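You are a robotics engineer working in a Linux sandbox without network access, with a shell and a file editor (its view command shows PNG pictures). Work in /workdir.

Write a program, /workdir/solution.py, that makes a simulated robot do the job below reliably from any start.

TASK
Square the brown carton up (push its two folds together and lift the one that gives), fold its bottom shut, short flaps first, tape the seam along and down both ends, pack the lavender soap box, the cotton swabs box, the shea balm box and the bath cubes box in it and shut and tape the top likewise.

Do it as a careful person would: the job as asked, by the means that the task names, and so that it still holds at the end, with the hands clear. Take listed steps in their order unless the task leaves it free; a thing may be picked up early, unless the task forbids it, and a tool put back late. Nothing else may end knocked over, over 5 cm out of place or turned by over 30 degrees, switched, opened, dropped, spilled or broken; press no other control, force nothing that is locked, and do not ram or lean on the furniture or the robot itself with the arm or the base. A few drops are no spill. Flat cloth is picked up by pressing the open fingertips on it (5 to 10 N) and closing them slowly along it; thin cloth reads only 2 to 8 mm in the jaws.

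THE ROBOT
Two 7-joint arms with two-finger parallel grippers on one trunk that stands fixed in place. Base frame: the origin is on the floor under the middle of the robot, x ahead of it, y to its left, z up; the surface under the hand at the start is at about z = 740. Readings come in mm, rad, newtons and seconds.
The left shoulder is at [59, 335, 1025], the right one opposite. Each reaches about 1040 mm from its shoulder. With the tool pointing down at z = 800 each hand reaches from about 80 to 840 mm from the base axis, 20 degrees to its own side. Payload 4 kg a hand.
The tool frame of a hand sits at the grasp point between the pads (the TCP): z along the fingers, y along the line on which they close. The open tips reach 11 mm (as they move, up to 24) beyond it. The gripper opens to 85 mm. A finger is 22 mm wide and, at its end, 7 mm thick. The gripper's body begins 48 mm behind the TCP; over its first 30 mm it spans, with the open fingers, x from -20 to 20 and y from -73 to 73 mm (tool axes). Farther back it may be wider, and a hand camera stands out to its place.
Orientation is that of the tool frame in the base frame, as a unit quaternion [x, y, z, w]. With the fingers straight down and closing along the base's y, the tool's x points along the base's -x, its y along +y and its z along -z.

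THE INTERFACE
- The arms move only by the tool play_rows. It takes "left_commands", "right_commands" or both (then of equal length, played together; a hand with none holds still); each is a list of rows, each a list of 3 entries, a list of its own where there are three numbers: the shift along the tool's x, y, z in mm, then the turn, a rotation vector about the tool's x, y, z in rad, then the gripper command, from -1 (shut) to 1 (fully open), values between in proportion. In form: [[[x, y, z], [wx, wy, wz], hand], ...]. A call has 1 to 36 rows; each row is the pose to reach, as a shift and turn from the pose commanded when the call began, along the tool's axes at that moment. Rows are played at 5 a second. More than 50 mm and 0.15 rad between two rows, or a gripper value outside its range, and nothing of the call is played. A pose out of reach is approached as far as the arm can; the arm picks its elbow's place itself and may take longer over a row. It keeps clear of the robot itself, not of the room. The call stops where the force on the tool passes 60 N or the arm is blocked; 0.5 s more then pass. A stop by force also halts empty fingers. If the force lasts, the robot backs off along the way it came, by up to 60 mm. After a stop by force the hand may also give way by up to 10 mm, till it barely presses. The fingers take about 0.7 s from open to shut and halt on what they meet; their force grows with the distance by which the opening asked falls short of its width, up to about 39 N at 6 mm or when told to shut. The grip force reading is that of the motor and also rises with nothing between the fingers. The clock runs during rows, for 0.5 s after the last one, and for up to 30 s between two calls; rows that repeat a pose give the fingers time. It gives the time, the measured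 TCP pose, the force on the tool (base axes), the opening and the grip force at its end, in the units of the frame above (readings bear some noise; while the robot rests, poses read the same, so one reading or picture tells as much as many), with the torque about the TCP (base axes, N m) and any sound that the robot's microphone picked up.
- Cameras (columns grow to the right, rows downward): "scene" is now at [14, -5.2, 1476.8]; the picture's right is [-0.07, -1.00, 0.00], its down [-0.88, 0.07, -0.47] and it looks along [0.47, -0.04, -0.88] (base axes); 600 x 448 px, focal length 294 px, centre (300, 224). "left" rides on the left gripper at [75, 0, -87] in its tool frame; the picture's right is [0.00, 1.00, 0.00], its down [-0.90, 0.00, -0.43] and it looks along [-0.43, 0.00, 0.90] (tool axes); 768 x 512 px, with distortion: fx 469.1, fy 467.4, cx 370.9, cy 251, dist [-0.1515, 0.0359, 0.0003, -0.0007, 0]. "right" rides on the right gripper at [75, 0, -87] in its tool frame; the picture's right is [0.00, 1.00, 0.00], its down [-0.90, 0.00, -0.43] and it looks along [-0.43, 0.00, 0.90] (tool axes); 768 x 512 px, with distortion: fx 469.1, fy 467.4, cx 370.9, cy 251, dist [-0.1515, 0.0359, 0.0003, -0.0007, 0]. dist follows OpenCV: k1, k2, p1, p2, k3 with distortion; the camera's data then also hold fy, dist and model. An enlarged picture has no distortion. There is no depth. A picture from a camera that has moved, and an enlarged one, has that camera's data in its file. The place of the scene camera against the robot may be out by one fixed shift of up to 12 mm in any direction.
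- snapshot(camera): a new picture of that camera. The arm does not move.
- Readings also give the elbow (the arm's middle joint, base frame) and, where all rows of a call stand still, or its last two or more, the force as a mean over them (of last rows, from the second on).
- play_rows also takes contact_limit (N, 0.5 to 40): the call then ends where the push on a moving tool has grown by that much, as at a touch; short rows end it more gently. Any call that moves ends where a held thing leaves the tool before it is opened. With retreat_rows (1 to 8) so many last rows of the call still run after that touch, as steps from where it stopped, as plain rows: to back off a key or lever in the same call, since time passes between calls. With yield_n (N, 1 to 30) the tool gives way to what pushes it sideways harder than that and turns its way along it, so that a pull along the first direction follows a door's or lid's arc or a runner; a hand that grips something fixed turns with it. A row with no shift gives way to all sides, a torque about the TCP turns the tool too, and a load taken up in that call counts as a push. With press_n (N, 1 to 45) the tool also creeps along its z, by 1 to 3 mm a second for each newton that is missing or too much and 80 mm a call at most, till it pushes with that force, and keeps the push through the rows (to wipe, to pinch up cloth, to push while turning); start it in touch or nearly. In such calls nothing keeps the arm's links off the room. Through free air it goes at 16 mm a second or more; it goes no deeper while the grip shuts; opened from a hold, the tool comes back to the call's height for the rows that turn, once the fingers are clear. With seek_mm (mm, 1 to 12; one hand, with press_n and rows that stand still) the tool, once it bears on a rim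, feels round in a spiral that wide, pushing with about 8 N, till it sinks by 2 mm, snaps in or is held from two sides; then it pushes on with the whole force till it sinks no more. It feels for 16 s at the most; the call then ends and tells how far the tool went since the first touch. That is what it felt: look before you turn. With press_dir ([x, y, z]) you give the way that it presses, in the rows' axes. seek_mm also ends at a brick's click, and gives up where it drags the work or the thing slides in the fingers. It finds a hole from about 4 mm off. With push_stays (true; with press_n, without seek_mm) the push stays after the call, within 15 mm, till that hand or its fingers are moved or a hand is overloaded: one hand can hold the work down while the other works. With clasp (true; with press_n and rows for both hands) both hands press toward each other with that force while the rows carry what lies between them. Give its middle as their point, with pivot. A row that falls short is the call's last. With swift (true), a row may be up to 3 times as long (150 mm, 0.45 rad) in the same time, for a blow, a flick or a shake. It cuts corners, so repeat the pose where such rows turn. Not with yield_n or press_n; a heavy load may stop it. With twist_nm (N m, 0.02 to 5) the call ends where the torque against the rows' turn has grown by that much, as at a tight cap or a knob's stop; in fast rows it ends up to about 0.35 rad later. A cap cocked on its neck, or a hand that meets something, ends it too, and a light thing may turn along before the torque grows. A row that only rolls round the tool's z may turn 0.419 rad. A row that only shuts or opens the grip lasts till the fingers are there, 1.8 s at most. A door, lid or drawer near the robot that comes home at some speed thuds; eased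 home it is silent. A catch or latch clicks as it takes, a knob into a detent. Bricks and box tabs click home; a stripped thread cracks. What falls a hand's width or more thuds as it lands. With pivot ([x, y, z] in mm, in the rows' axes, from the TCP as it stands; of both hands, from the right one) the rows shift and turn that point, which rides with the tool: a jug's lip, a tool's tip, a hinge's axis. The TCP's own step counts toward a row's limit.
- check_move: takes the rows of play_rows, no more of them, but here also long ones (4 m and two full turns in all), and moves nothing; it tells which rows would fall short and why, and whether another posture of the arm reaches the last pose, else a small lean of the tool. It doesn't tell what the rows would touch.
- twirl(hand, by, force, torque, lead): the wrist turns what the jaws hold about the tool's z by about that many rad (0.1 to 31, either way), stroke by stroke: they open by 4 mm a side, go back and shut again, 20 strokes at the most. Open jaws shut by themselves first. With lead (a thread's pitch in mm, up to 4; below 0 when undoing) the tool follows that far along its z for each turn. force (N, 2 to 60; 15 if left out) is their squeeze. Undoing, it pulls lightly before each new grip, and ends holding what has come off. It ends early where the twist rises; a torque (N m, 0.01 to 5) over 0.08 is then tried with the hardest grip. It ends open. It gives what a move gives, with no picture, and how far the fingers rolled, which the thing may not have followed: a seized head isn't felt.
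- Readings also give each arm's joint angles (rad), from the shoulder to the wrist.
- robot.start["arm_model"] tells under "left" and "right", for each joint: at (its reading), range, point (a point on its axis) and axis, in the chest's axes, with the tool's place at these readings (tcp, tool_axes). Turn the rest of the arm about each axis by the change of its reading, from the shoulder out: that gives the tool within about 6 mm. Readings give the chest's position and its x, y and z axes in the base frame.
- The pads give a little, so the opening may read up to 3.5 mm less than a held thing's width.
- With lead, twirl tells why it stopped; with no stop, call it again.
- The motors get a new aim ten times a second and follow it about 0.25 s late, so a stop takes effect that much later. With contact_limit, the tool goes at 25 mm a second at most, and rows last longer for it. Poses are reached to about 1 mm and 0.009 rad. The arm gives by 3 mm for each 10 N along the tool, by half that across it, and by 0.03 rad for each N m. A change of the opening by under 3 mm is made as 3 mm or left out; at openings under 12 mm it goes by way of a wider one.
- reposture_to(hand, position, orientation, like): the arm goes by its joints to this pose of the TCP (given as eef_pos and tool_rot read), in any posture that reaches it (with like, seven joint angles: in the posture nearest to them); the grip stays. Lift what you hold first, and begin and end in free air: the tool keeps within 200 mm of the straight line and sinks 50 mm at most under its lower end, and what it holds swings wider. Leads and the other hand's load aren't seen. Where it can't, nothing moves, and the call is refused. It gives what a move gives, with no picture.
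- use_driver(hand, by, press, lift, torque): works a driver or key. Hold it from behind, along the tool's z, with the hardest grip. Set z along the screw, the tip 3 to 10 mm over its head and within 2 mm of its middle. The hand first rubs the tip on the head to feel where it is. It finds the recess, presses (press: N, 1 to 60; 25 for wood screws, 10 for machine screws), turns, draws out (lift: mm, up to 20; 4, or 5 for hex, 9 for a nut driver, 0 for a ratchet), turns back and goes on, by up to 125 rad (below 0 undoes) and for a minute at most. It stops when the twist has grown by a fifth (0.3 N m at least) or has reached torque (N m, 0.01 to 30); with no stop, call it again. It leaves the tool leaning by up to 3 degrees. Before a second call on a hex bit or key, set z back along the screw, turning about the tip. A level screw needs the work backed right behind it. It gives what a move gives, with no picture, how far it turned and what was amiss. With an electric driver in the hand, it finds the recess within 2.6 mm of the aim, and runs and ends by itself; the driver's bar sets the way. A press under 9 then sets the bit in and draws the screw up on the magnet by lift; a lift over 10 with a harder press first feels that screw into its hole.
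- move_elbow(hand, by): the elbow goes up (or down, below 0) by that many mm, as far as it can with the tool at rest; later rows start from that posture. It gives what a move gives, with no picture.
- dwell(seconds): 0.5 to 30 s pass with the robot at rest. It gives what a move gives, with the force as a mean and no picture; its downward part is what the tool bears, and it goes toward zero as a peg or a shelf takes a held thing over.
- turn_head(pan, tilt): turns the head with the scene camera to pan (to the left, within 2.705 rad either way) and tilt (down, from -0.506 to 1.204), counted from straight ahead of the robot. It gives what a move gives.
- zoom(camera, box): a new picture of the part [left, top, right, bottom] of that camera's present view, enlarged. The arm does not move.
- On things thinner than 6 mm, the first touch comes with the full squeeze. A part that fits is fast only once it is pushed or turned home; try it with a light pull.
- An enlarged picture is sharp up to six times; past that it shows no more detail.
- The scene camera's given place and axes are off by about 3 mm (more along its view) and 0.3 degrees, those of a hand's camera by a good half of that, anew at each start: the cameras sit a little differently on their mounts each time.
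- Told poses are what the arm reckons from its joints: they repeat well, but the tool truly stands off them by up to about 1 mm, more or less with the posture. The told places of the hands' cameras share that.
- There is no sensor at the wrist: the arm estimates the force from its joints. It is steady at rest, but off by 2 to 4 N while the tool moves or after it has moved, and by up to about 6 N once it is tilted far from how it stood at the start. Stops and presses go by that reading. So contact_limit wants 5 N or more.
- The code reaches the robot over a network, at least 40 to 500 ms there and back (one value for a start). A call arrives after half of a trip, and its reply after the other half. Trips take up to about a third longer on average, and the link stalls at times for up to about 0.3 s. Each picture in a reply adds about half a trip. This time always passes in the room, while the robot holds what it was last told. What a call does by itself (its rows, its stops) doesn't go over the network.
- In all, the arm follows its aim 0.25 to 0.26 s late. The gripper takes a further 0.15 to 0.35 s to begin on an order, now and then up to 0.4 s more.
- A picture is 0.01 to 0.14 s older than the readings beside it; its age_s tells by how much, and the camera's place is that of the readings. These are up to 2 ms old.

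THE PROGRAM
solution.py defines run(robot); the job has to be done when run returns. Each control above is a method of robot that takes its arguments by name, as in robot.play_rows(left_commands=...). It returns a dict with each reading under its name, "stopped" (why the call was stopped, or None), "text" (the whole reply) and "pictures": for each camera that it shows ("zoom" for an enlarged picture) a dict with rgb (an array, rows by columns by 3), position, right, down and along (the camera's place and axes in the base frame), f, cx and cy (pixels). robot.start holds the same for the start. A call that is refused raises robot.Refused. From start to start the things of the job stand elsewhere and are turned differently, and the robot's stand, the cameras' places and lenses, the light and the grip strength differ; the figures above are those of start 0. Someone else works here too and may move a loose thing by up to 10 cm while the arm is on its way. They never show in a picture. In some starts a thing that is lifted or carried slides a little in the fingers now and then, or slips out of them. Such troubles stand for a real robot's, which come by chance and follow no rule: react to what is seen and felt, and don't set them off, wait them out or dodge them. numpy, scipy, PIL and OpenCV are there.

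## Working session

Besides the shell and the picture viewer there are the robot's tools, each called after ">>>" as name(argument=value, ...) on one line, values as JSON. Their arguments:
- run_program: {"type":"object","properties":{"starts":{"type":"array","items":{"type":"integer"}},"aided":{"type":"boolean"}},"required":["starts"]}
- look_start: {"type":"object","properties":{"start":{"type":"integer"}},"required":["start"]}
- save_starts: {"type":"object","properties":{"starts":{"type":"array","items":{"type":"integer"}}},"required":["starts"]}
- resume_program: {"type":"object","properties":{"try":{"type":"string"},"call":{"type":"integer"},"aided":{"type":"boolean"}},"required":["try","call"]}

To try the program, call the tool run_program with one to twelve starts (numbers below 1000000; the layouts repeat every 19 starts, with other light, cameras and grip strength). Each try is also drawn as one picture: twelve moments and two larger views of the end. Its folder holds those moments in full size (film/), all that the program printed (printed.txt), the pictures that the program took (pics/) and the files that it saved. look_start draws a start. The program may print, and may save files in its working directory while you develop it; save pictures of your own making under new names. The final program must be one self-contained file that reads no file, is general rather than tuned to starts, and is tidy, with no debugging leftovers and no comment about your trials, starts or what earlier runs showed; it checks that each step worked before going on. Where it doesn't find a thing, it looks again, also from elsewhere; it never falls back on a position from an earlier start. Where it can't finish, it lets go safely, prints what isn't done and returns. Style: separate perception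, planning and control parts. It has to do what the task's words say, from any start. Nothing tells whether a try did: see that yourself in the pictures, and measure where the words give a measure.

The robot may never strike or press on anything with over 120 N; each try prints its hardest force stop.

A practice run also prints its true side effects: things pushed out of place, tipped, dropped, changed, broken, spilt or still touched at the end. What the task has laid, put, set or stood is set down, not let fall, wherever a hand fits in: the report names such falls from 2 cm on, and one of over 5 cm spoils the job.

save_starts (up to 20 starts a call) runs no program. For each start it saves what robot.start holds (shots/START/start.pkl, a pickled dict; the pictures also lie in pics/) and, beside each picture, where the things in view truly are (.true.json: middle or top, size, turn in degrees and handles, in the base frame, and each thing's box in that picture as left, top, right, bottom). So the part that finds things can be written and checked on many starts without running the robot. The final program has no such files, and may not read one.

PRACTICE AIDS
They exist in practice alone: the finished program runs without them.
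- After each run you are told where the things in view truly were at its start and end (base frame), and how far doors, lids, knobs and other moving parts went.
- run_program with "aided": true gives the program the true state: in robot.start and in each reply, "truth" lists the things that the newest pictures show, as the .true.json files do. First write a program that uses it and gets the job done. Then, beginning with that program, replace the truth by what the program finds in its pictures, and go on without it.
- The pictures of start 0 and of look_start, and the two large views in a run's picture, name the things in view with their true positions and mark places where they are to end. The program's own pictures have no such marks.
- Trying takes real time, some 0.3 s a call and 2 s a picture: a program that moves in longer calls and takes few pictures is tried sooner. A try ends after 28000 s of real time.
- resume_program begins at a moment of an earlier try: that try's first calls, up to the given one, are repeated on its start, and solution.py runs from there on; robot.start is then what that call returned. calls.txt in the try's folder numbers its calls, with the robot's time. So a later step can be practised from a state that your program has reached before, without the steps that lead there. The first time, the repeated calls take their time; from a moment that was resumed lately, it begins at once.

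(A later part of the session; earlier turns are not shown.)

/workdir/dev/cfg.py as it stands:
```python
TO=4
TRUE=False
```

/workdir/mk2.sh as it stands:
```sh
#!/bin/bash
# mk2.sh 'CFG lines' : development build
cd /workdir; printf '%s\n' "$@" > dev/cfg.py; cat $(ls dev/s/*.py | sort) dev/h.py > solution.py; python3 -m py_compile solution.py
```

```bash
cd /workdir; ./mk2.sh TO=99 TRUE=False; cat dev/h.py; cat dev/s/4_job.py
```

```text
# ---------------- development harness ----------------
import os, pickle, sys, time, traceback
exec(open('/workdir/dev/table_truth.py').read())
np.set_printoptions(precision=1, suppress=True, linewidth=200)
CFG = dict(RESUME=None, TO=99, TRUE=True, EXTRA=None)
exec(open('/workdir/dev/cfg.py').read(), CFG)


def where():
    f, o = sys._getframe(), []
    while f:
        if type(f.f_locals.get('self')).__name__ == 'Job' and f.f_code.co_name[0] != '<':
            o.append(f'{f.f_code.co_name}:{f.f_lineno}')
        f = f.f_back
    return '<'.join(o[:2])


class Proxy:
    def __init__(s, robot, start, n):
        s.r, s.start, s.n, s.Refused, s.job, s.truth, s.k = robot, start, n, robot.Refused, None, {}, 0
        s.log = open('log.txt', 'w')
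        s.pending, s.memory = None, {}

    def flush(s):
        if s.pending and s.job:
            a, t = s.job.arms, s.pending
            for h in t[1]:
                f = lambda v, d=1: ','.join(f'{x:.{d}f}' for x in v)
                t[0] += f' |{h[0]} {f(a.measured(h).p, 0)} e {f(a.give(h))} F {f(a.force(h), 0)}'
                if a.reading[h + '_gripper_force'] > 3: t[0] += f' op {a.opening(h)}/{a.reading[h + "_gripper_force"]:.0f}'
                if h == 'right' and 15 < a.opening(h) < 30: t[0] += f' T {f(a.torque(h), 2)}'
                t[0] += f' q {f(a.joints(h))}'
            s.log.write(t[0] + t[2] + '\n'); s.log.flush()
        s.pending = None

    def __getattr__(s, name):
        def call(**k):
            s.flush()
            try:
                r = getattr(s.r, name)(**k)
            except s.Refused as e:
                s.log.write(f'REFUSED {name} {where()} {e}\n'); print('REFUSED', name, where(), str(e)[:200]); raise
            s.n += 1
            known = ('time_s', 'left_', 'right_', 'chest', 'head pan')
            extra = [l for l in r['text'].splitlines() if l and not l.startswith(known) and 'joints allow' not in l] if name not in ('zoom', 'snapshot') else []
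            extra = ' ## ' + ' / '.join(extra)[:260] if extra else ''
            hs = [h for h in HANDS if h + '_commands' in k or k.get('hand') == h]
            s.pending = [f'{s.n} {r.get("time_s", 0):.0f}s {name[:4]} {where()}' + (f' by {k["by"]:.0f}' if 'by' in k else ''), hs, extra]
            if name in ('zoom', 'snapshot'):
                s.truth = {t['name']: t for t in r.get('truth', [])}
                s.k += 1
                s.shot = dict(n=s.n, where=where(), picture=r['pictures']['zoom' if name == 'zoom' else k['camera']], camera=k['camera'], truth=s.truth,
                              reading={a: b for a, b in s.job.arms.reading.items() if a not in ('pictures', 'truth', 'text')}, tag=getattr(s.job.sight, 'tag', None) if s.job else None)
                pickle.dump(s.shot, open(f'shot_{s.n:03d}.pkl', 'wb'))
                s.pending[2] = ' ' + angles(s.truth)
            return r
        return call


def angles(T):
    d = {''.join(x[0] for x in n.split()[2:]).upper(): int(t['now']) for n, t in T.items() if 'now' in t}
    o = ' '.join(f'{k}={v}' for k, v in sorted(d.items(), key=lambda kv: kv[0][1:] + kv[0]))
    if 'brown carton' in T: o += ' F%s y%s t%s' % tuple(T['brown carton'][k] for k in ('centre', 'yaw', 'tilt'))
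    return o


def true_carton(T, memory):
    try: return true_carton_(T, memory)
    except (TypeError, KeyError): return None


def true_carton_(T, memory):
    """(Place, Shape) from the truth list; memory keeps the angles of hidden parts."""
    for n, t in T.items():
        if n.startswith('brown carton ') and 'now' in t: memory[n[13:]] = t['now']
    P = lambda k: np.array(T['brown carton' + k]['centre']) if 'brown carton' + k in T else None
    F, L, R, B = P(''), P(' left wall'), P(' right wall'), P(' back wall')
    ax = [t['axis'] for n, t in T.items() if n.startswith('brown carton ') and n.endswith('wall')]
    if not ax: return None
    wall = memory.get('left wall', memory.get('right wall', 180 - memory.get('back wall', 90)))
    if abs(ax[0][2]) < 0.7:
        stand = 'lying' if memory.get('front bottom flap', 0) > 70 or memory.get('back bottom flap', 0) > 70 else 'tube'
    else:
        stand = 'inverted' if max(p[2] for p in (F, L, R, B) if p is not None) > 830 else 'upright'
    if stand == 'tube' and F is not None and abs(wall) < 8:
        t = T['brown carton']; return Place(float(F[0]), float(F[1]), float(wrap(t['yaw'] + 90, 180) - 90)), FLAT
    if stand == 'tube':
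        if L is not None and R is not None: u = unit((R - L) * [1, 1, 0])
        elif L is None and R is None: u = unit((B - F) * [1, 1, 0])
        else: u = unit((B - L) * [1, 1, 0]) if L is not None else unit((R - B) * [1, 1, 0])
        c = F if F is not None else (L + (110 - 75 * cos(wall)) * u if L is not None else R - (110 + 75 * cos(wall)) * u)
        return Place(float(c[0]), float(c[1]), float(np.degrees(np.arctan2(u[1], u[0])))), (FLAT if wall < 8 else Shape('tube', wall))
    def part(side):
        for k in (' wall', ' bottom flap', ' top flap'):
            n = 'brown carton' if (side, k) == ('front', ' wall') else 'brown carton ' + side + k
            if n in T and (k == ' wall' or abs(T[n]['now']) < 1.5): return np.array(T[n]['centre'])
    F, B, L, R = map(part, ('front', 'back', 'left', 'right'))
    if L is not None and R is not None: c = (L + R) / 2; u = unit((R - L) * [1, 1, 0])
    elif F is not None and B is not None: c = (F + B) / 2; u = unit((c - L if L is not None else R - c) * [1, 1, 0])
    else:
        t = T['brown carton']; u = np.array([cos(t['yaw']), sin(t['yaw']), 0]); E = L if L is not None else R
        if (E - F) @ u * (1 if L is None else -1) < 0: u = -u
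        c = E + (112 if L is not None else -112) * u
    place = Place(float(c[0]), float(c[1]), float(np.degrees(np.arctan2(u[1], u[0]))))
    flaps = (0.0, 0.0, 0.0)
    if stand != 'lying':
        end = ' bottom flap' if stand == 'inverted' else ' top flap'
        front_near = (F - c) @ place.w < 0 if F is not None else (B - c) @ place.w > 0
        f, b = memory.get('front' + end, 0), memory.get('back' + end, 0)
        flaps = ((f, b) if front_near else (b, f)) + (min(memory.get('left' + end, 0), memory.get('right' + end, 0)),)
    return place, Shape(stand, 90.0, flaps)


class TruthSight:
    def __init__(s, robot, arms):
        s.r, s.arms, s.tag, s.memory = robot, arms, None, {}
        s.table = object.__new__(TruthTable)

    def zoom(s, middle, half):
        v = View(s.scene); c = v.project(middle); r = half * v.focal[0] / np.linalg.norm(middle - v.position); W, H = v.size
        r = min(r, H / 2)
        c = np.clip(c, [r * W / H, r], [W - r * W / H, H - r])
        s.r.zoom(camera='scene', box=[int(c[0] - r * W / H), int(c[1] - r), int(c[0] + r * W / H), int(c[1] + r)])

    def survey(s, attempt):
        s.tag = ('survey',)
        s.r.turn_head(pan=-0.3, tilt=1.0)
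        s.scene = s.r.snapshot(camera='scene')['pictures']['scene']
        flat = true_carton(s.r.truth, s.memory)[0]
        L = min(pickle.load(open('/workdir/dev/layouts.pkl', 'rb')), key=lambda L: np.hypot(*(L['carton'][0][:2] - [flat.x, flat.y])) + abs(wrap(L['carton'][1] - flat.yaw)))
        s.table.__dict__.update(truth_table(L).__dict__)
        s.zoom(np.array([500, 50, TABLE]), 330); s.zoom(np.array([480, -420, TABLE]), 360)
        s.tag = ('carton', freeze(flat), [freeze(FLAT)])
        s.zoom(flat.at(75), 240)
        return flat, Place(*L['gun'])

    def map_table(s, carton, shape):
        if shape.stand != 'tube':
            s.tag = ('map', freeze(carton), freeze(shape))
            s.r.snapshot(camera='scene')

    def carton(s, expected, shapes, word='carton'):
        s.tag = (word, freeze(expected), [freeze(x) for x in shapes])
        s.zoom(expected.at(75, 0, 0) if shapes[0] == FLAT else expected.at(0, 0, 110), 240)
        got = true_carton(s.r.truth, s.memory)
        if got is None:
            print(word, 'hidden'); return expected, shapes[0]
        off = got[0].frame.T[:2] @ (got[0].at() - expected.at())
        if np.abs(off).max() > 6 or abs(wrap(got[0].yaw - expected.yaw)) > 2.5 or (word == 'carton' and got[1].stand == 'tube' and got[1] != FLAT):
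            print(f'{word} {where()} {got[1].stand} {got[1].wall:.0f} off {off} {wrap(got[0].yaw - expected.yaw):.1f}')
        return got

    def align(s, place, shape, hands):
        got = s.carton(place, [shape], 'align')[0]
        for h in hands: s.r.snapshot(camera=h)
        return got

    def carton_moved(s, place, shape):
        return not s.carton(place, [shape], 'moved')[0].near(place, 6, 3)

    def gun(s, expected):
        if 'red tape gun' not in s.r.truth: s.r.snapshot(camera='scene')
        t = s.r.truth['red tape gun']; got = Place(*t['centre'][:2], t['yaw'])
        if not got.near(expected, 8, 4): print('gun off', got.at() - expected.at(), wrap(got.yaw - expected.yaw), t['tilt'])
        return got

    def find_gun(s, expected, carton, shape):
        s.tag = ('find_gun', freeze(expected), freeze(carton), freeze(shape))
        s.zoom(expected.at(), 220)
        return s.gun(expected)

    def lying_gun(s, expected):
        s.tag = ('gun', freeze(expected))
        s.r.snapshot(camera='right')
        return s.gun(expected)

    def held_gun(s, hold):
        s.tag = ('held', hold.p, hold.R)
        s.r.snapshot(camera='right')
        t, m = s.r.truth['red tape gun'], s.arms.measured('right')
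        c, h = m.R.T @ (t['centre'] - m.p), m.R.T @ (t['handles'][0] - m.p)
        tilt = np.degrees(np.arctan2((c - h)[2], (c - h)[0])); R = leaning(-X, tilt, X)
        p = -R @ c; p[1] = GUN_GRIP[1]
        if np.linalg.norm(p - hold.p) > 2.5 or abs(R[0, 2] - hold.R[0, 2]) > 0.03: print('held', p, round(tilt, 1))
        return GunHold(p, R)

    def untaped(s, carton, rim):
        s.tag = ('tape', freeze(carton), rim)
        s.r.snapshot(camera='left')
        s.r.snapshot(camera='right')

    def true_box(s, name):
        if name not in s.r.truth: s.r.snapshot(camera='scene')
        t = s.r.truth[name]
        if t['tilt'] > 10: print(name, 'tilt', t['tilt'])
        return Box(name, Place(*t['centre'][:2], t['yaw']), GOODS[name], t['foot_top_z'][0] - TABLE)

    def find_box(s, name, carton):
        s.tag = ('find_box', name, freeze(carton))
        s.zoom(np.array([490, 260, TABLE]), 230)
        return s.true_box(name)

    def box(s, box):
        s.tag = ('box', box.name, freeze(box))
        s.r.snapshot(camera='left')
        got = s.true_box(box.name)
        if got.place.distance(box.place) > 8: print(box.name, 'off', got.place.at() - box.place.at())
        return got


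def watch(cls):
    notes, G = [], globals()
    def fitted(name):
        f = G[name]
        def g(*a, **k):
            t0 = time.process_time(); r = f(*a, **k); fit = r[0] if isinstance(r, tuple) else r
            notes.append(f'[e{fit.edges:.2f} c{fit.colour:.2f} n{fit.seen:.0f} s{fit.score:.0f} {fit.values if name in ("camera_error", "fit_carton") else ""} {time.process_time() - t0:.1f}s]'); return r
        G[name] = g
    for n in ('fit_carton', 'camera_error', 'fit_lying_gun', 'fit_hold', 'fit_box'): fitted(n)
    def show(v):
        if isinstance(v, Place): return f'({v.x:.0f} {v.y:.0f} {v.yaw:.1f})'
        if isinstance(v, Shape): return f'{v.stand} {v.wall:.0f} {[int(x) for x in v.flaps]}'
        if isinstance(v, Box): return f'{v.name[:4]}{show(v.place)}{v.size[2]:.0f}'
        if isinstance(v, GunHold): return f'{v.p - GUN_GRIP} tilt {v.tilt:.1f}'
        if isinstance(v, dict): v = list(v.values())
        return ' '.join(map(show, v)) if isinstance(v, (tuple, list)) else str(v)
    def errors(s, name, a, r):
        T = s.robot.truth
        if not T or r is None: return None
        def diff(p, q, per=360): return np.r_[q.local(p.at()), wrap(p.yaw - q.yaw, per)]
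        if name in ('carton', 'align'):
            t = true_carton(T, s.robot.memory); return t and diff(r[0] if name == 'carton' else r, t[0], 180)
        if name in ('find_gun', 'lying_gun') and 'red tape gun' in T: t = T['red tape gun']; return diff(r, Place(*t['centre'][:2], t['yaw']))
        if name in ('box', 'packed_box') and r.name in T: t = T[r.name]; return diff(r.place, Place(*t['centre'][:2], t['yaw']), 90)
        if name == 'held_gun' and 'red tape gun' in T:
            t, m = T['red tape gun'], s.arms.measured('right'); c, h = m.R.T @ (t['centre'] - m.p), m.R.T @ (t['handles'][0] - m.p)
            R = leaning(-X, np.degrees(np.arctan2((c - h)[2], (c - h)[0])), X); p = -R @ c; p[1] = GUN_GRIP[1]
            return m.R.T @ (r.roller(m) - GunHold(p, R).roller(m))
    def method(name):
        f = getattr(cls, name)
        def g(s, *a):
            s.tag = (name, *freeze([list(x) if isinstance(x, tuple) else x for x in a])); notes.clear(); r = err = None
            try: r = f(s, *a); return r
            finally:
                try: err = errors(s, name, a, r)
                except Exception as e: notes.append(f'ERR {e!r}')
                s.robot.flush(); line = f'   > {name} {show(r)} {"" if err is None else f"err {err}"} {" ".join(notes)}' + (f' shift {s.shift}' if name == 'align' else '') + (f' {show(s.table.places)}' if name == 'survey' else '')
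                s.robot.log.write(line + '\n'); s.robot.log.flush()
                if err is not None and np.abs(err).max() > 7: print(s.robot.n, line[:200])
        setattr(cls, name, g)
    for n in ('survey', 'carton', 'align', 'carton_moved', 'untaped', 'find_gun', 'lying_gun', 'held_gun', 'goods', 'box', 'packed_box'): method(n)


KINDS = ('Place', 'Pose', 'GunHold', 'Shape', 'Box', 'TruthTable', 'Table')


def freeze(v):
    if type(v).__name__ in KINDS: return ('@' + type(v).__name__, freeze(dict(v.__dict__)))
    if isinstance(v, dict): return {k: freeze(x) for k, x in v.items()}
    if isinstance(v, list): return [freeze(x) for x in v]
    return v


def thaw(v):
    if isinstance(v, tuple) and v and isinstance(v[0], str) and v[0][:1] == '@':
        o = object.__new__(globals()[v[0][1:]]); o.__dict__.update(thaw(v[1])); return o
    if isinstance(v, dict): return {k: thaw(x) for k, x in v.items()}
    if isinstance(v, list): return [thaw(x) for x in v]
    return v


def run(robot):
    global Sight
    if CFG['TRUE']: Sight = TruthSight
    elif 'watch' in globals(): watch(Sight)
    saved = pickle.load(open('/workdir/runs/' + CFG['RESUME'], 'rb')) if robot.start['time_s'] > 0 else None
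    start = saved['start'] if saved else {k: v for k, v in robot.start.items()}
    proxy = Proxy(robot, start, saved['calls'] if saved else 0)
    job = proxy.job = Job(proxy)
    first = 0
    if saved:
        job.__dict__.update(thaw(saved['job'])); job.sight.__dict__.update(thaw(saved['sight']))
        job.arms.told, job.arms.held, job.arms.reading, job.planner.table, first = thaw(saved['told']), saved['held'], robot.start, job.sight.table, saved['step']
    t0, marks, let_go = time.time(), [], job.let_go

    def loud():
        e = sys.exc_info()[1]
        print(f'TROUBLE call {proxy.n}', str(e)[:150], [f'{f.name}:{f.lineno}' for f in traceback.extract_tb(e.__traceback__)][1:][-3:])
< truncated lines 291-539 >
...n
        goal = self.planner.taping_site(self.planner.gun_hold(self.gun), rim)
        above = pinch_pose(start, rim, 40).moved(70 * Z)
        arms.swing(right=above.level(max(above.p[2], self.ASIDE["right"][2])))
        arms.move(right=above)
        self.confirm()
        arms.move(right=pinch_pose(start, rim, 40), step=15)
        arms.take("right", 0, BOARD)
        arms.move(right=[pinch_pose(start.toward(goal, share), rim + 1, 0) for share in np.linspace(0, 1, 16)],
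                  step=12, turn=0.08, rest=2)
        arms.release("right", 40)
        arms.lift(right=70 * Z)
        self.carton = goal
        arms.move(right=arms.told["right"].level(self.ASIDE["right"][2]))
        arms.swing(left=self.planner.viewing_pose(goal, rim), right=Pose(self.ASIDE["right"], axes(-Z, goal.w), FOLD_GAP))
        self.carton = self.sight.align(goal, self.shape, ["left"])
        self.aside(left=X)
        if not self.carton.near(goal, 20, 6):
            raise Trouble("the carton did not come along")

    # ---- the flaps

    def fold_short_flaps(self):
        """Ends with the open right hand holding both short flaps down."""
        arms, carton, rim = self.arms, self.carton, self.shape.rim
        start = short_flap_poses(carton, rim, 0, 0, back=18)
        arms.swing(*[pose.moved(lift * Z) for pose, lift in zip(start, (50, 60))])
        self.confirm()
        arms.move(*start, step=20)
        path = [short_flap_poses(carton, rim, min(95, angle + 15 * ramp(angle, 25, 55)), angle)
                for angle in range(0, 96, 5)]
        arms.move(*zip(*path), step=7, rest=2)
        above = start[0].moved(40 * Z).opened(FULL_GAP / 2)
        arms.move(left=[arms.told["left"].moved(12 * Z - 25 * carton.u), above, above.moved(-110 * carton.w)], step=25)

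    def fold_long_flap(self, hand, first, lead):
        arms, carton, rim, side = self.arms, self.carton, self.shape.rim, -1 if hand == "left" else 1
        above = long_flap_pose(carton, rim, side, first, press=-15)
        path = [long_flap_pose(carton, rim, side, angle, 4 * ramp(angle, 80, 50), lead * ramp(angle, 55, 85))
                for angle in np.linspace(first, 91, 16)]
        arms.swing(**{hand: above.moved(20 * Z + 30 * side * carton.w)})
        arms.prepare(**{hand: path})
        arms.move(**{hand: above}, step=20)
        arms.move(**{hand: path[0]}, step=4, rest=2)
        arms.move(**{hand: path}, step=6, rest=2)

    def fold_shut(self):
        arms, shapes = self.arms, self.shape.folding_stages()
        carton, rim = self.look(*(shapes if self.attempt else shapes[:1])), self.shape.rim
        near, far = self.shape.flaps[:2]
        if max(near, far) < 20:
            self.fold_short_flaps()
        self.fold_long_flap("left", near, lead=20)
        arms.lift(right=110 * Z * (max(near, far) < 20), step=20)
        self.fold_long_flap("right", far, lead=10)
        arms.move(*[[long_flap_pose(carton, rim, side, angle, lead=20 * ramp(angle, 30, 80))
                     for angle in np.linspace(90, 25, 12)] for side in (-1, 1)], step=8)
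        arms.lift(left=50 * Z - 40 * carton.w, right=50 * Z + 40 * carton.w)
        self.aside(left=-Y, right=X)
        self.look(*shapes[::-1])
        if min(self.shape.flaps[:2]) < 25:
            raise Trouble("the long flaps are not folded in")

    # ---- the tape gun

    def take_gun(self):
        arms = self.arms
        self.gun = self.sight.find_gun(self.gun, self.carton, self.shape)
        for height in (150, 150, 60, 60, 60):
            aimed = self.gun
            arms.swing(right=self.planner.gun_hold(aimed).lying(aimed, 50).moved(height * Z))
            self.gun = self.sight.lying_gun(aimed)
            if height < 100 and self.gun.near(aimed, 10, 5):
                break
        self.gun_home = self.gun_home or self.gun
        self.hold = self.planner.gun_hold(self.gun)
        grasp = self.hold.lying(self.gun, 50)
        arms.move(right=grasp.moved(45 * Z))
        if arms.move(right=grasp, step=5, contact_limit=10):
            raise Trouble("something is in the way of the tape gun's handle")
        arms.take("right", 0, HANDLE_WIDTH)
        arms.lift(right=200 * Z, step=20)
        self.check_hold()

    def check_hold(self):
        """See how the gun sits in the fingers by now."""
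        self.hold = self.sight.held_gun(self.hold)
        if not self.hold.secure():
            raise Trouble("the tape gun has slid too far in the fingers")

    def withdraw_gun(self):
        """Raise the gun from the carton before the other hand lets the flaps go."""
        if "right" in self.arms.held and self.hold:
            arms, carton, pose = self.arms, self.carton, self.arms.told["right"]
            along, across, height = carton.frame.T @ (self.hold.roller(pose) - carton.at(0, 0, self.shape.rim))
            if abs(across) < OUT_SHORT and abs(along) < WALL_ROLL + 40 and height < 80:
                pose = pose.moved(18 * np.sign(along) * (height < 5) * carton.u)
                arms.move(right=[pose, pose.moved((80 - height) * Z)], step=12)

    def return_gun(self):
        if "right" in self.arms.held and self.hold:
            arms = self.arms
            with suppress(Trouble):
                self.hold = self.sight.held_gun(self.hold)
            rest = self.planner.gun_rest(self.gun_home, self.hold)
            arms.carry("right", rest.moved(190 * Z))
            self.gun = self.gun_home
            arms.move(right=rest.moved(45 * Z), step=30)
            arms.move(right=rest, step=5, rest=2)
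            arms.release("right", 50)
            arms.lift(right=150 * Z)
        self.hold = None

    def put_gun_back(self):
        if self.attempt and not self.sight.find_gun(self.gun, self.carton, self.shape).near(self.gun_home, 25, 12):
            self.take_gun()
        self.return_gun()
        self.aside(right=Y)
        self.gun = self.sight.find_gun(self.gun, self.carton, self.shape)
        if not self.gun.near(self.gun_home, 25, 12):
            raise Trouble("the tape gun is not back in its place")
        self.gun_home = None

    # ---- the tape

    def roller(self, along, above, lean):
        return self.hold.rolling(self.carton, self.shape.rim, along, above, lean)

    def press_roller(self, end, above, lean, force):
        """Press the roller on this end wall with the force, or till the handle pries the fingers apart.

        Returns where along the seam the hand then aims.
        """
        arms, along, normal = self.arms, end * (WALL_ROLL - 6), end * self.carton.u
        free, opening = arms.torque("right"), arms.opening("right")
        for _ in range(5):
            arms.move(right=self.roller(along, above, lean), step=4, rest=3)
            lever = np.cross(self.hold.roller(arms.told["right"]) - arms.told["right"].p, normal) / 1000
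            missing = force - (arms.torque("right") - free) @ lever / (lever @ lever)
            if missing > -2.5 and (missing < 0 or arms.opening("right") > opening + 0.25):
                return along
            along -= end * float(np.clip((missing + 0.4) * (0.6 + 30 * lever @ lever), -4, 3))
        if missing > force / 2:
            raise Trouble("the roller does not find the end wall")
        return along

    def start_strip(self):
        """With the left hand holding both flaps shut, run the tape up the first end wall and onto the seam."""
        arms, carton, rim = self.arms, self.carton, self.shape.rim
        hover = self.roller(*APPROACH[0])
        arms.swing(left=seam_hold_pose(carton, rim, -65).moved(-110 * carton.w))
        arms.prepare(left=[seam_hold_pose(carton, rim, press) for press in (-65, 15)] + [side_hold_pose(carton, rim, 15)],
                     avoid=self.hold.start_balls(carton, rim))
        arms.carry("right", hover)
        arms.prepare(right=[self.roller(*where) for where in APPROACH + STRIP])
        self.confirm()
        self.check_hold()
        arms.move(left=[seam_hold_pose(carton, rim, press) for press in (-65, -45)], step=30)
        arms.move(left=seam_hold_pose(carton, rim, 15), step=6, rest=2)
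        arms.move(right=[self.roller(*where) for where in APPROACH], step=25, turn=0.1, rest=3)
        self.check_hold()
        arms.move(right=self.roller(*APPROACH[-1]), step=10, rest=3)
        arms.sounds.clear()
        along = self.press_roller(-1, -START_DEPTH, START_LEAN, 5.0)
        arms.move(right=[self.roller(along, 0, START_LEAN), self.roller(along + 3, 6, START_LEAN),
                         self.roller(-HALF_LONG, 7, FIRST_LEAN), self.roller(-78, 6, FIRST_LEAN)], step=5, rest=2)
        if not arms.heard("rip"):
            raise Trouble("the tape does not stick")

    def finish_strip(self):
        """With the left hand out of the way, run the tape along the seam and down the last end wall, and cut it."""
        arms, carton, rim = self.arms, self.carton, self.shape.rim
        arms.move(left=seam_hold_pose(carton, rim, -10), step=8)
        arms.move(left=seam_hold_pose(carton, rim, -40).moved(-30 * carton.w))
        arms.swing(left=side_hold_pose(carton, rim, -30))
        arms.move(left=side_hold_pose(carton, rim, 15), step=6, rest=2)
        arms.move(right=self.roller(HALF_LONG - 4, 6, TOP_LEAN), step=8)
        arms.move(right=[self.roller(OUT_LONG + 4, 6, TOP_LEAN), self.roller(WALL_ROLL + 5, 2, TOP_LEAN + 4)], step=4)
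        arms.move(right=self.roller(WALL_ROLL + 5, -6, END_LEAN), turn=0.08, rest=3)
        along = self.press_roller(1, -6, END_LEAN, 5.5)
        arms.move(right=[self.roller(along, -depth, END_LEAN) for depth in (END_DEPTH, END_DEPTH, CUT_DEPTH)], step=6)
        arms.sounds.clear()
        for lean in np.arange(46, CUT_LEAN - 1, -4):
            if not arms.heard("snap"):
                arms.move(right=self.roller(along, -CUT_DEPTH, lean), step=6, rest=2)
        arms.move(right=self.roller(WALL_ROLL + 22, 10 - CUT_DEPTH, 42), step=6)
        arms.move(right=self.roller(WALL_ROLL + 22, 50, 42), step=20)
        arms.move(left=side_hold_pose(carton, rim, -12), step=8)
        arms.lift(left=70 * Z - 30 * carton.w)

    def check_tape(self):
        """Look at the seam and at both end walls."""
        arms, rim = self.arms, self.shape.rim
        self.aside(left=-Y)
        self.look(self.shape.shut(), self.shape.folded())
        if min(self.shape.flaps[:2]) < 80:
            raise Trouble("the flaps are not taped shut")
        arms.swing(*[self.planner.end_viewing_pose(hand, self.carton, rim) for hand in HANDS])
        missing = self.sight.untaped(self.carton, self.shape)
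        self.aside(left=-Y, right=Y)
        if missing:
            raise Trouble(f"there is too little tape on {' and '.join(missing)}")

    def tape(self):
        self.take_gun()
        self.look(self.shape.folded(), self.shape.shut())
        self.start_strip()
        self.finish_strip()
        self.return_gun()
        self.aside(right=Y)
        self.check_tape()

    # ---- the goods

    def take_box(self, box, others):
        """Returns the box as it is taken, and how far from its middle the hand holds it."""
        arms = self.arms
        for height in (150, 60, 60, 60):
            aimed, grasp = self.planner.box_grip(box, others, self.carton)
            arms.swing(left=grasp.moved(height * Z))
            box = self.sight.box(aimed, 105)
            if height < 100 and box.place.near(aimed.place, 8, 6):
                break
        aimed, grasp = self.planner.box_grip(box, others, self.carton)
        arms.swing(left=grasp.moved(45 * Z))
        arms.move(left=grasp.moved(28 * Z), rest=1)
        if arms.move(left=grasp, step=5, contact_limit=7):
            raise Trouble(f"something is in the way of the {box.name}")
        box = self.sight.box(aimed, 35)
        if not box.place.near(aimed.place, 6, 6):
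            raise Trouble(f"the {box.name} was moved")
        arms.take("left", box.size[0] - 3, box.size[0])
        self.box_home = arms.told["left"]
        return box, box.place.local(grasp.p)[1]

    def set_down(self, rest, slack):
        """Lower the box till it bears, and open the fingers. It has to bear within slack of its rest."""
        arms = self.arms
        for _ in range(2):
            arms.move(left=rest.moved(-2 * Z), step=5, rest=1, contact_limit=6)
            if arms.measured("left").p[2] < rest.p[2] + slack:
                arms.release("left", rest.gap + 12)
                self.box_home = None
                return
        raise Trouble("the box does not get down to its place")

    def return_box(self):
        if "left" in self.arms.held:
            arms, home = self.arms, self.box_home
            arms.move(left=arms.told["left"].level(CARRY_HEIGHT), step=15)
            arms.swing(left=home.level(CARRY_HEIGHT))
            arms.move(left=home.moved(30 * Z), step=25)
            self.set_down(home, 30)
            arms.lift(left=150 * Z)

    def put_in(self, box, along, end):
        """Set the box that the hand holds on the stack in this end of the carton."""
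        arms = self.arms
        box = stacked(box, self.carton, end, self.stacks[end])
        rest = box_pose(box, along).opened(arms.told["left"].gap)
        arms.move(left=arms.told["left"].level(CARRY_HEIGHT), step=30)
        self.confirm()
        arms.swing(left=rest.level(CARRY_HEIGHT))
        self.set_down(rest, 14)
        arms.move(left=arms.told["left"].level(CARRY_HEIGHT), step=20)

    def see_packed(self, box, ends):
        """Look for the box on the stacks in these ends of the carton. Returns whether it is there."""
        for end in ends:
            expected = stacked(box, self.carton, end, self.stacks[end])
            self.arms.swing(left=box_pose(expected).level(CARRY_HEIGHT).opened(FULL_GAP))
            found = self.sight.packed_box(expected, self.carton)
            if found and found.within(self.carton):
                self.stacks[end] = found.top
                return True
        return False

    def pack(self, name):
        self.look(UPRIGHT)
        names, ends = list(GOODS), sorted(self.stacks, key=self.stacks.get)
        goods = self.sight.goods(names[names.index(name):], self.carton)
        box = goods.pop(name, None)
        if box:
            box, along = self.take_box(box, goods.values())
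            self.put_in(box, along, ends[0])
        packed = self.see_packed(box or Box(name, self.carton, GOODS[name], FLOOR), ends)
        self.aside(left=X)
        if not packed:
            raise Trouble(f"the {name} is not in the carton")


def run(robot):
    job = Job(robot)
    steps = job.steps()
    for number, (_, step) in enumerate(steps):
        try:
            job.do(step)
        except Trouble as trouble:
            print(f"Stopped: {trouble}. Not done: {', '.join(name for name, _ in steps[number:])}.")
            return
    print("The carton is packed, shut and taped.")
```

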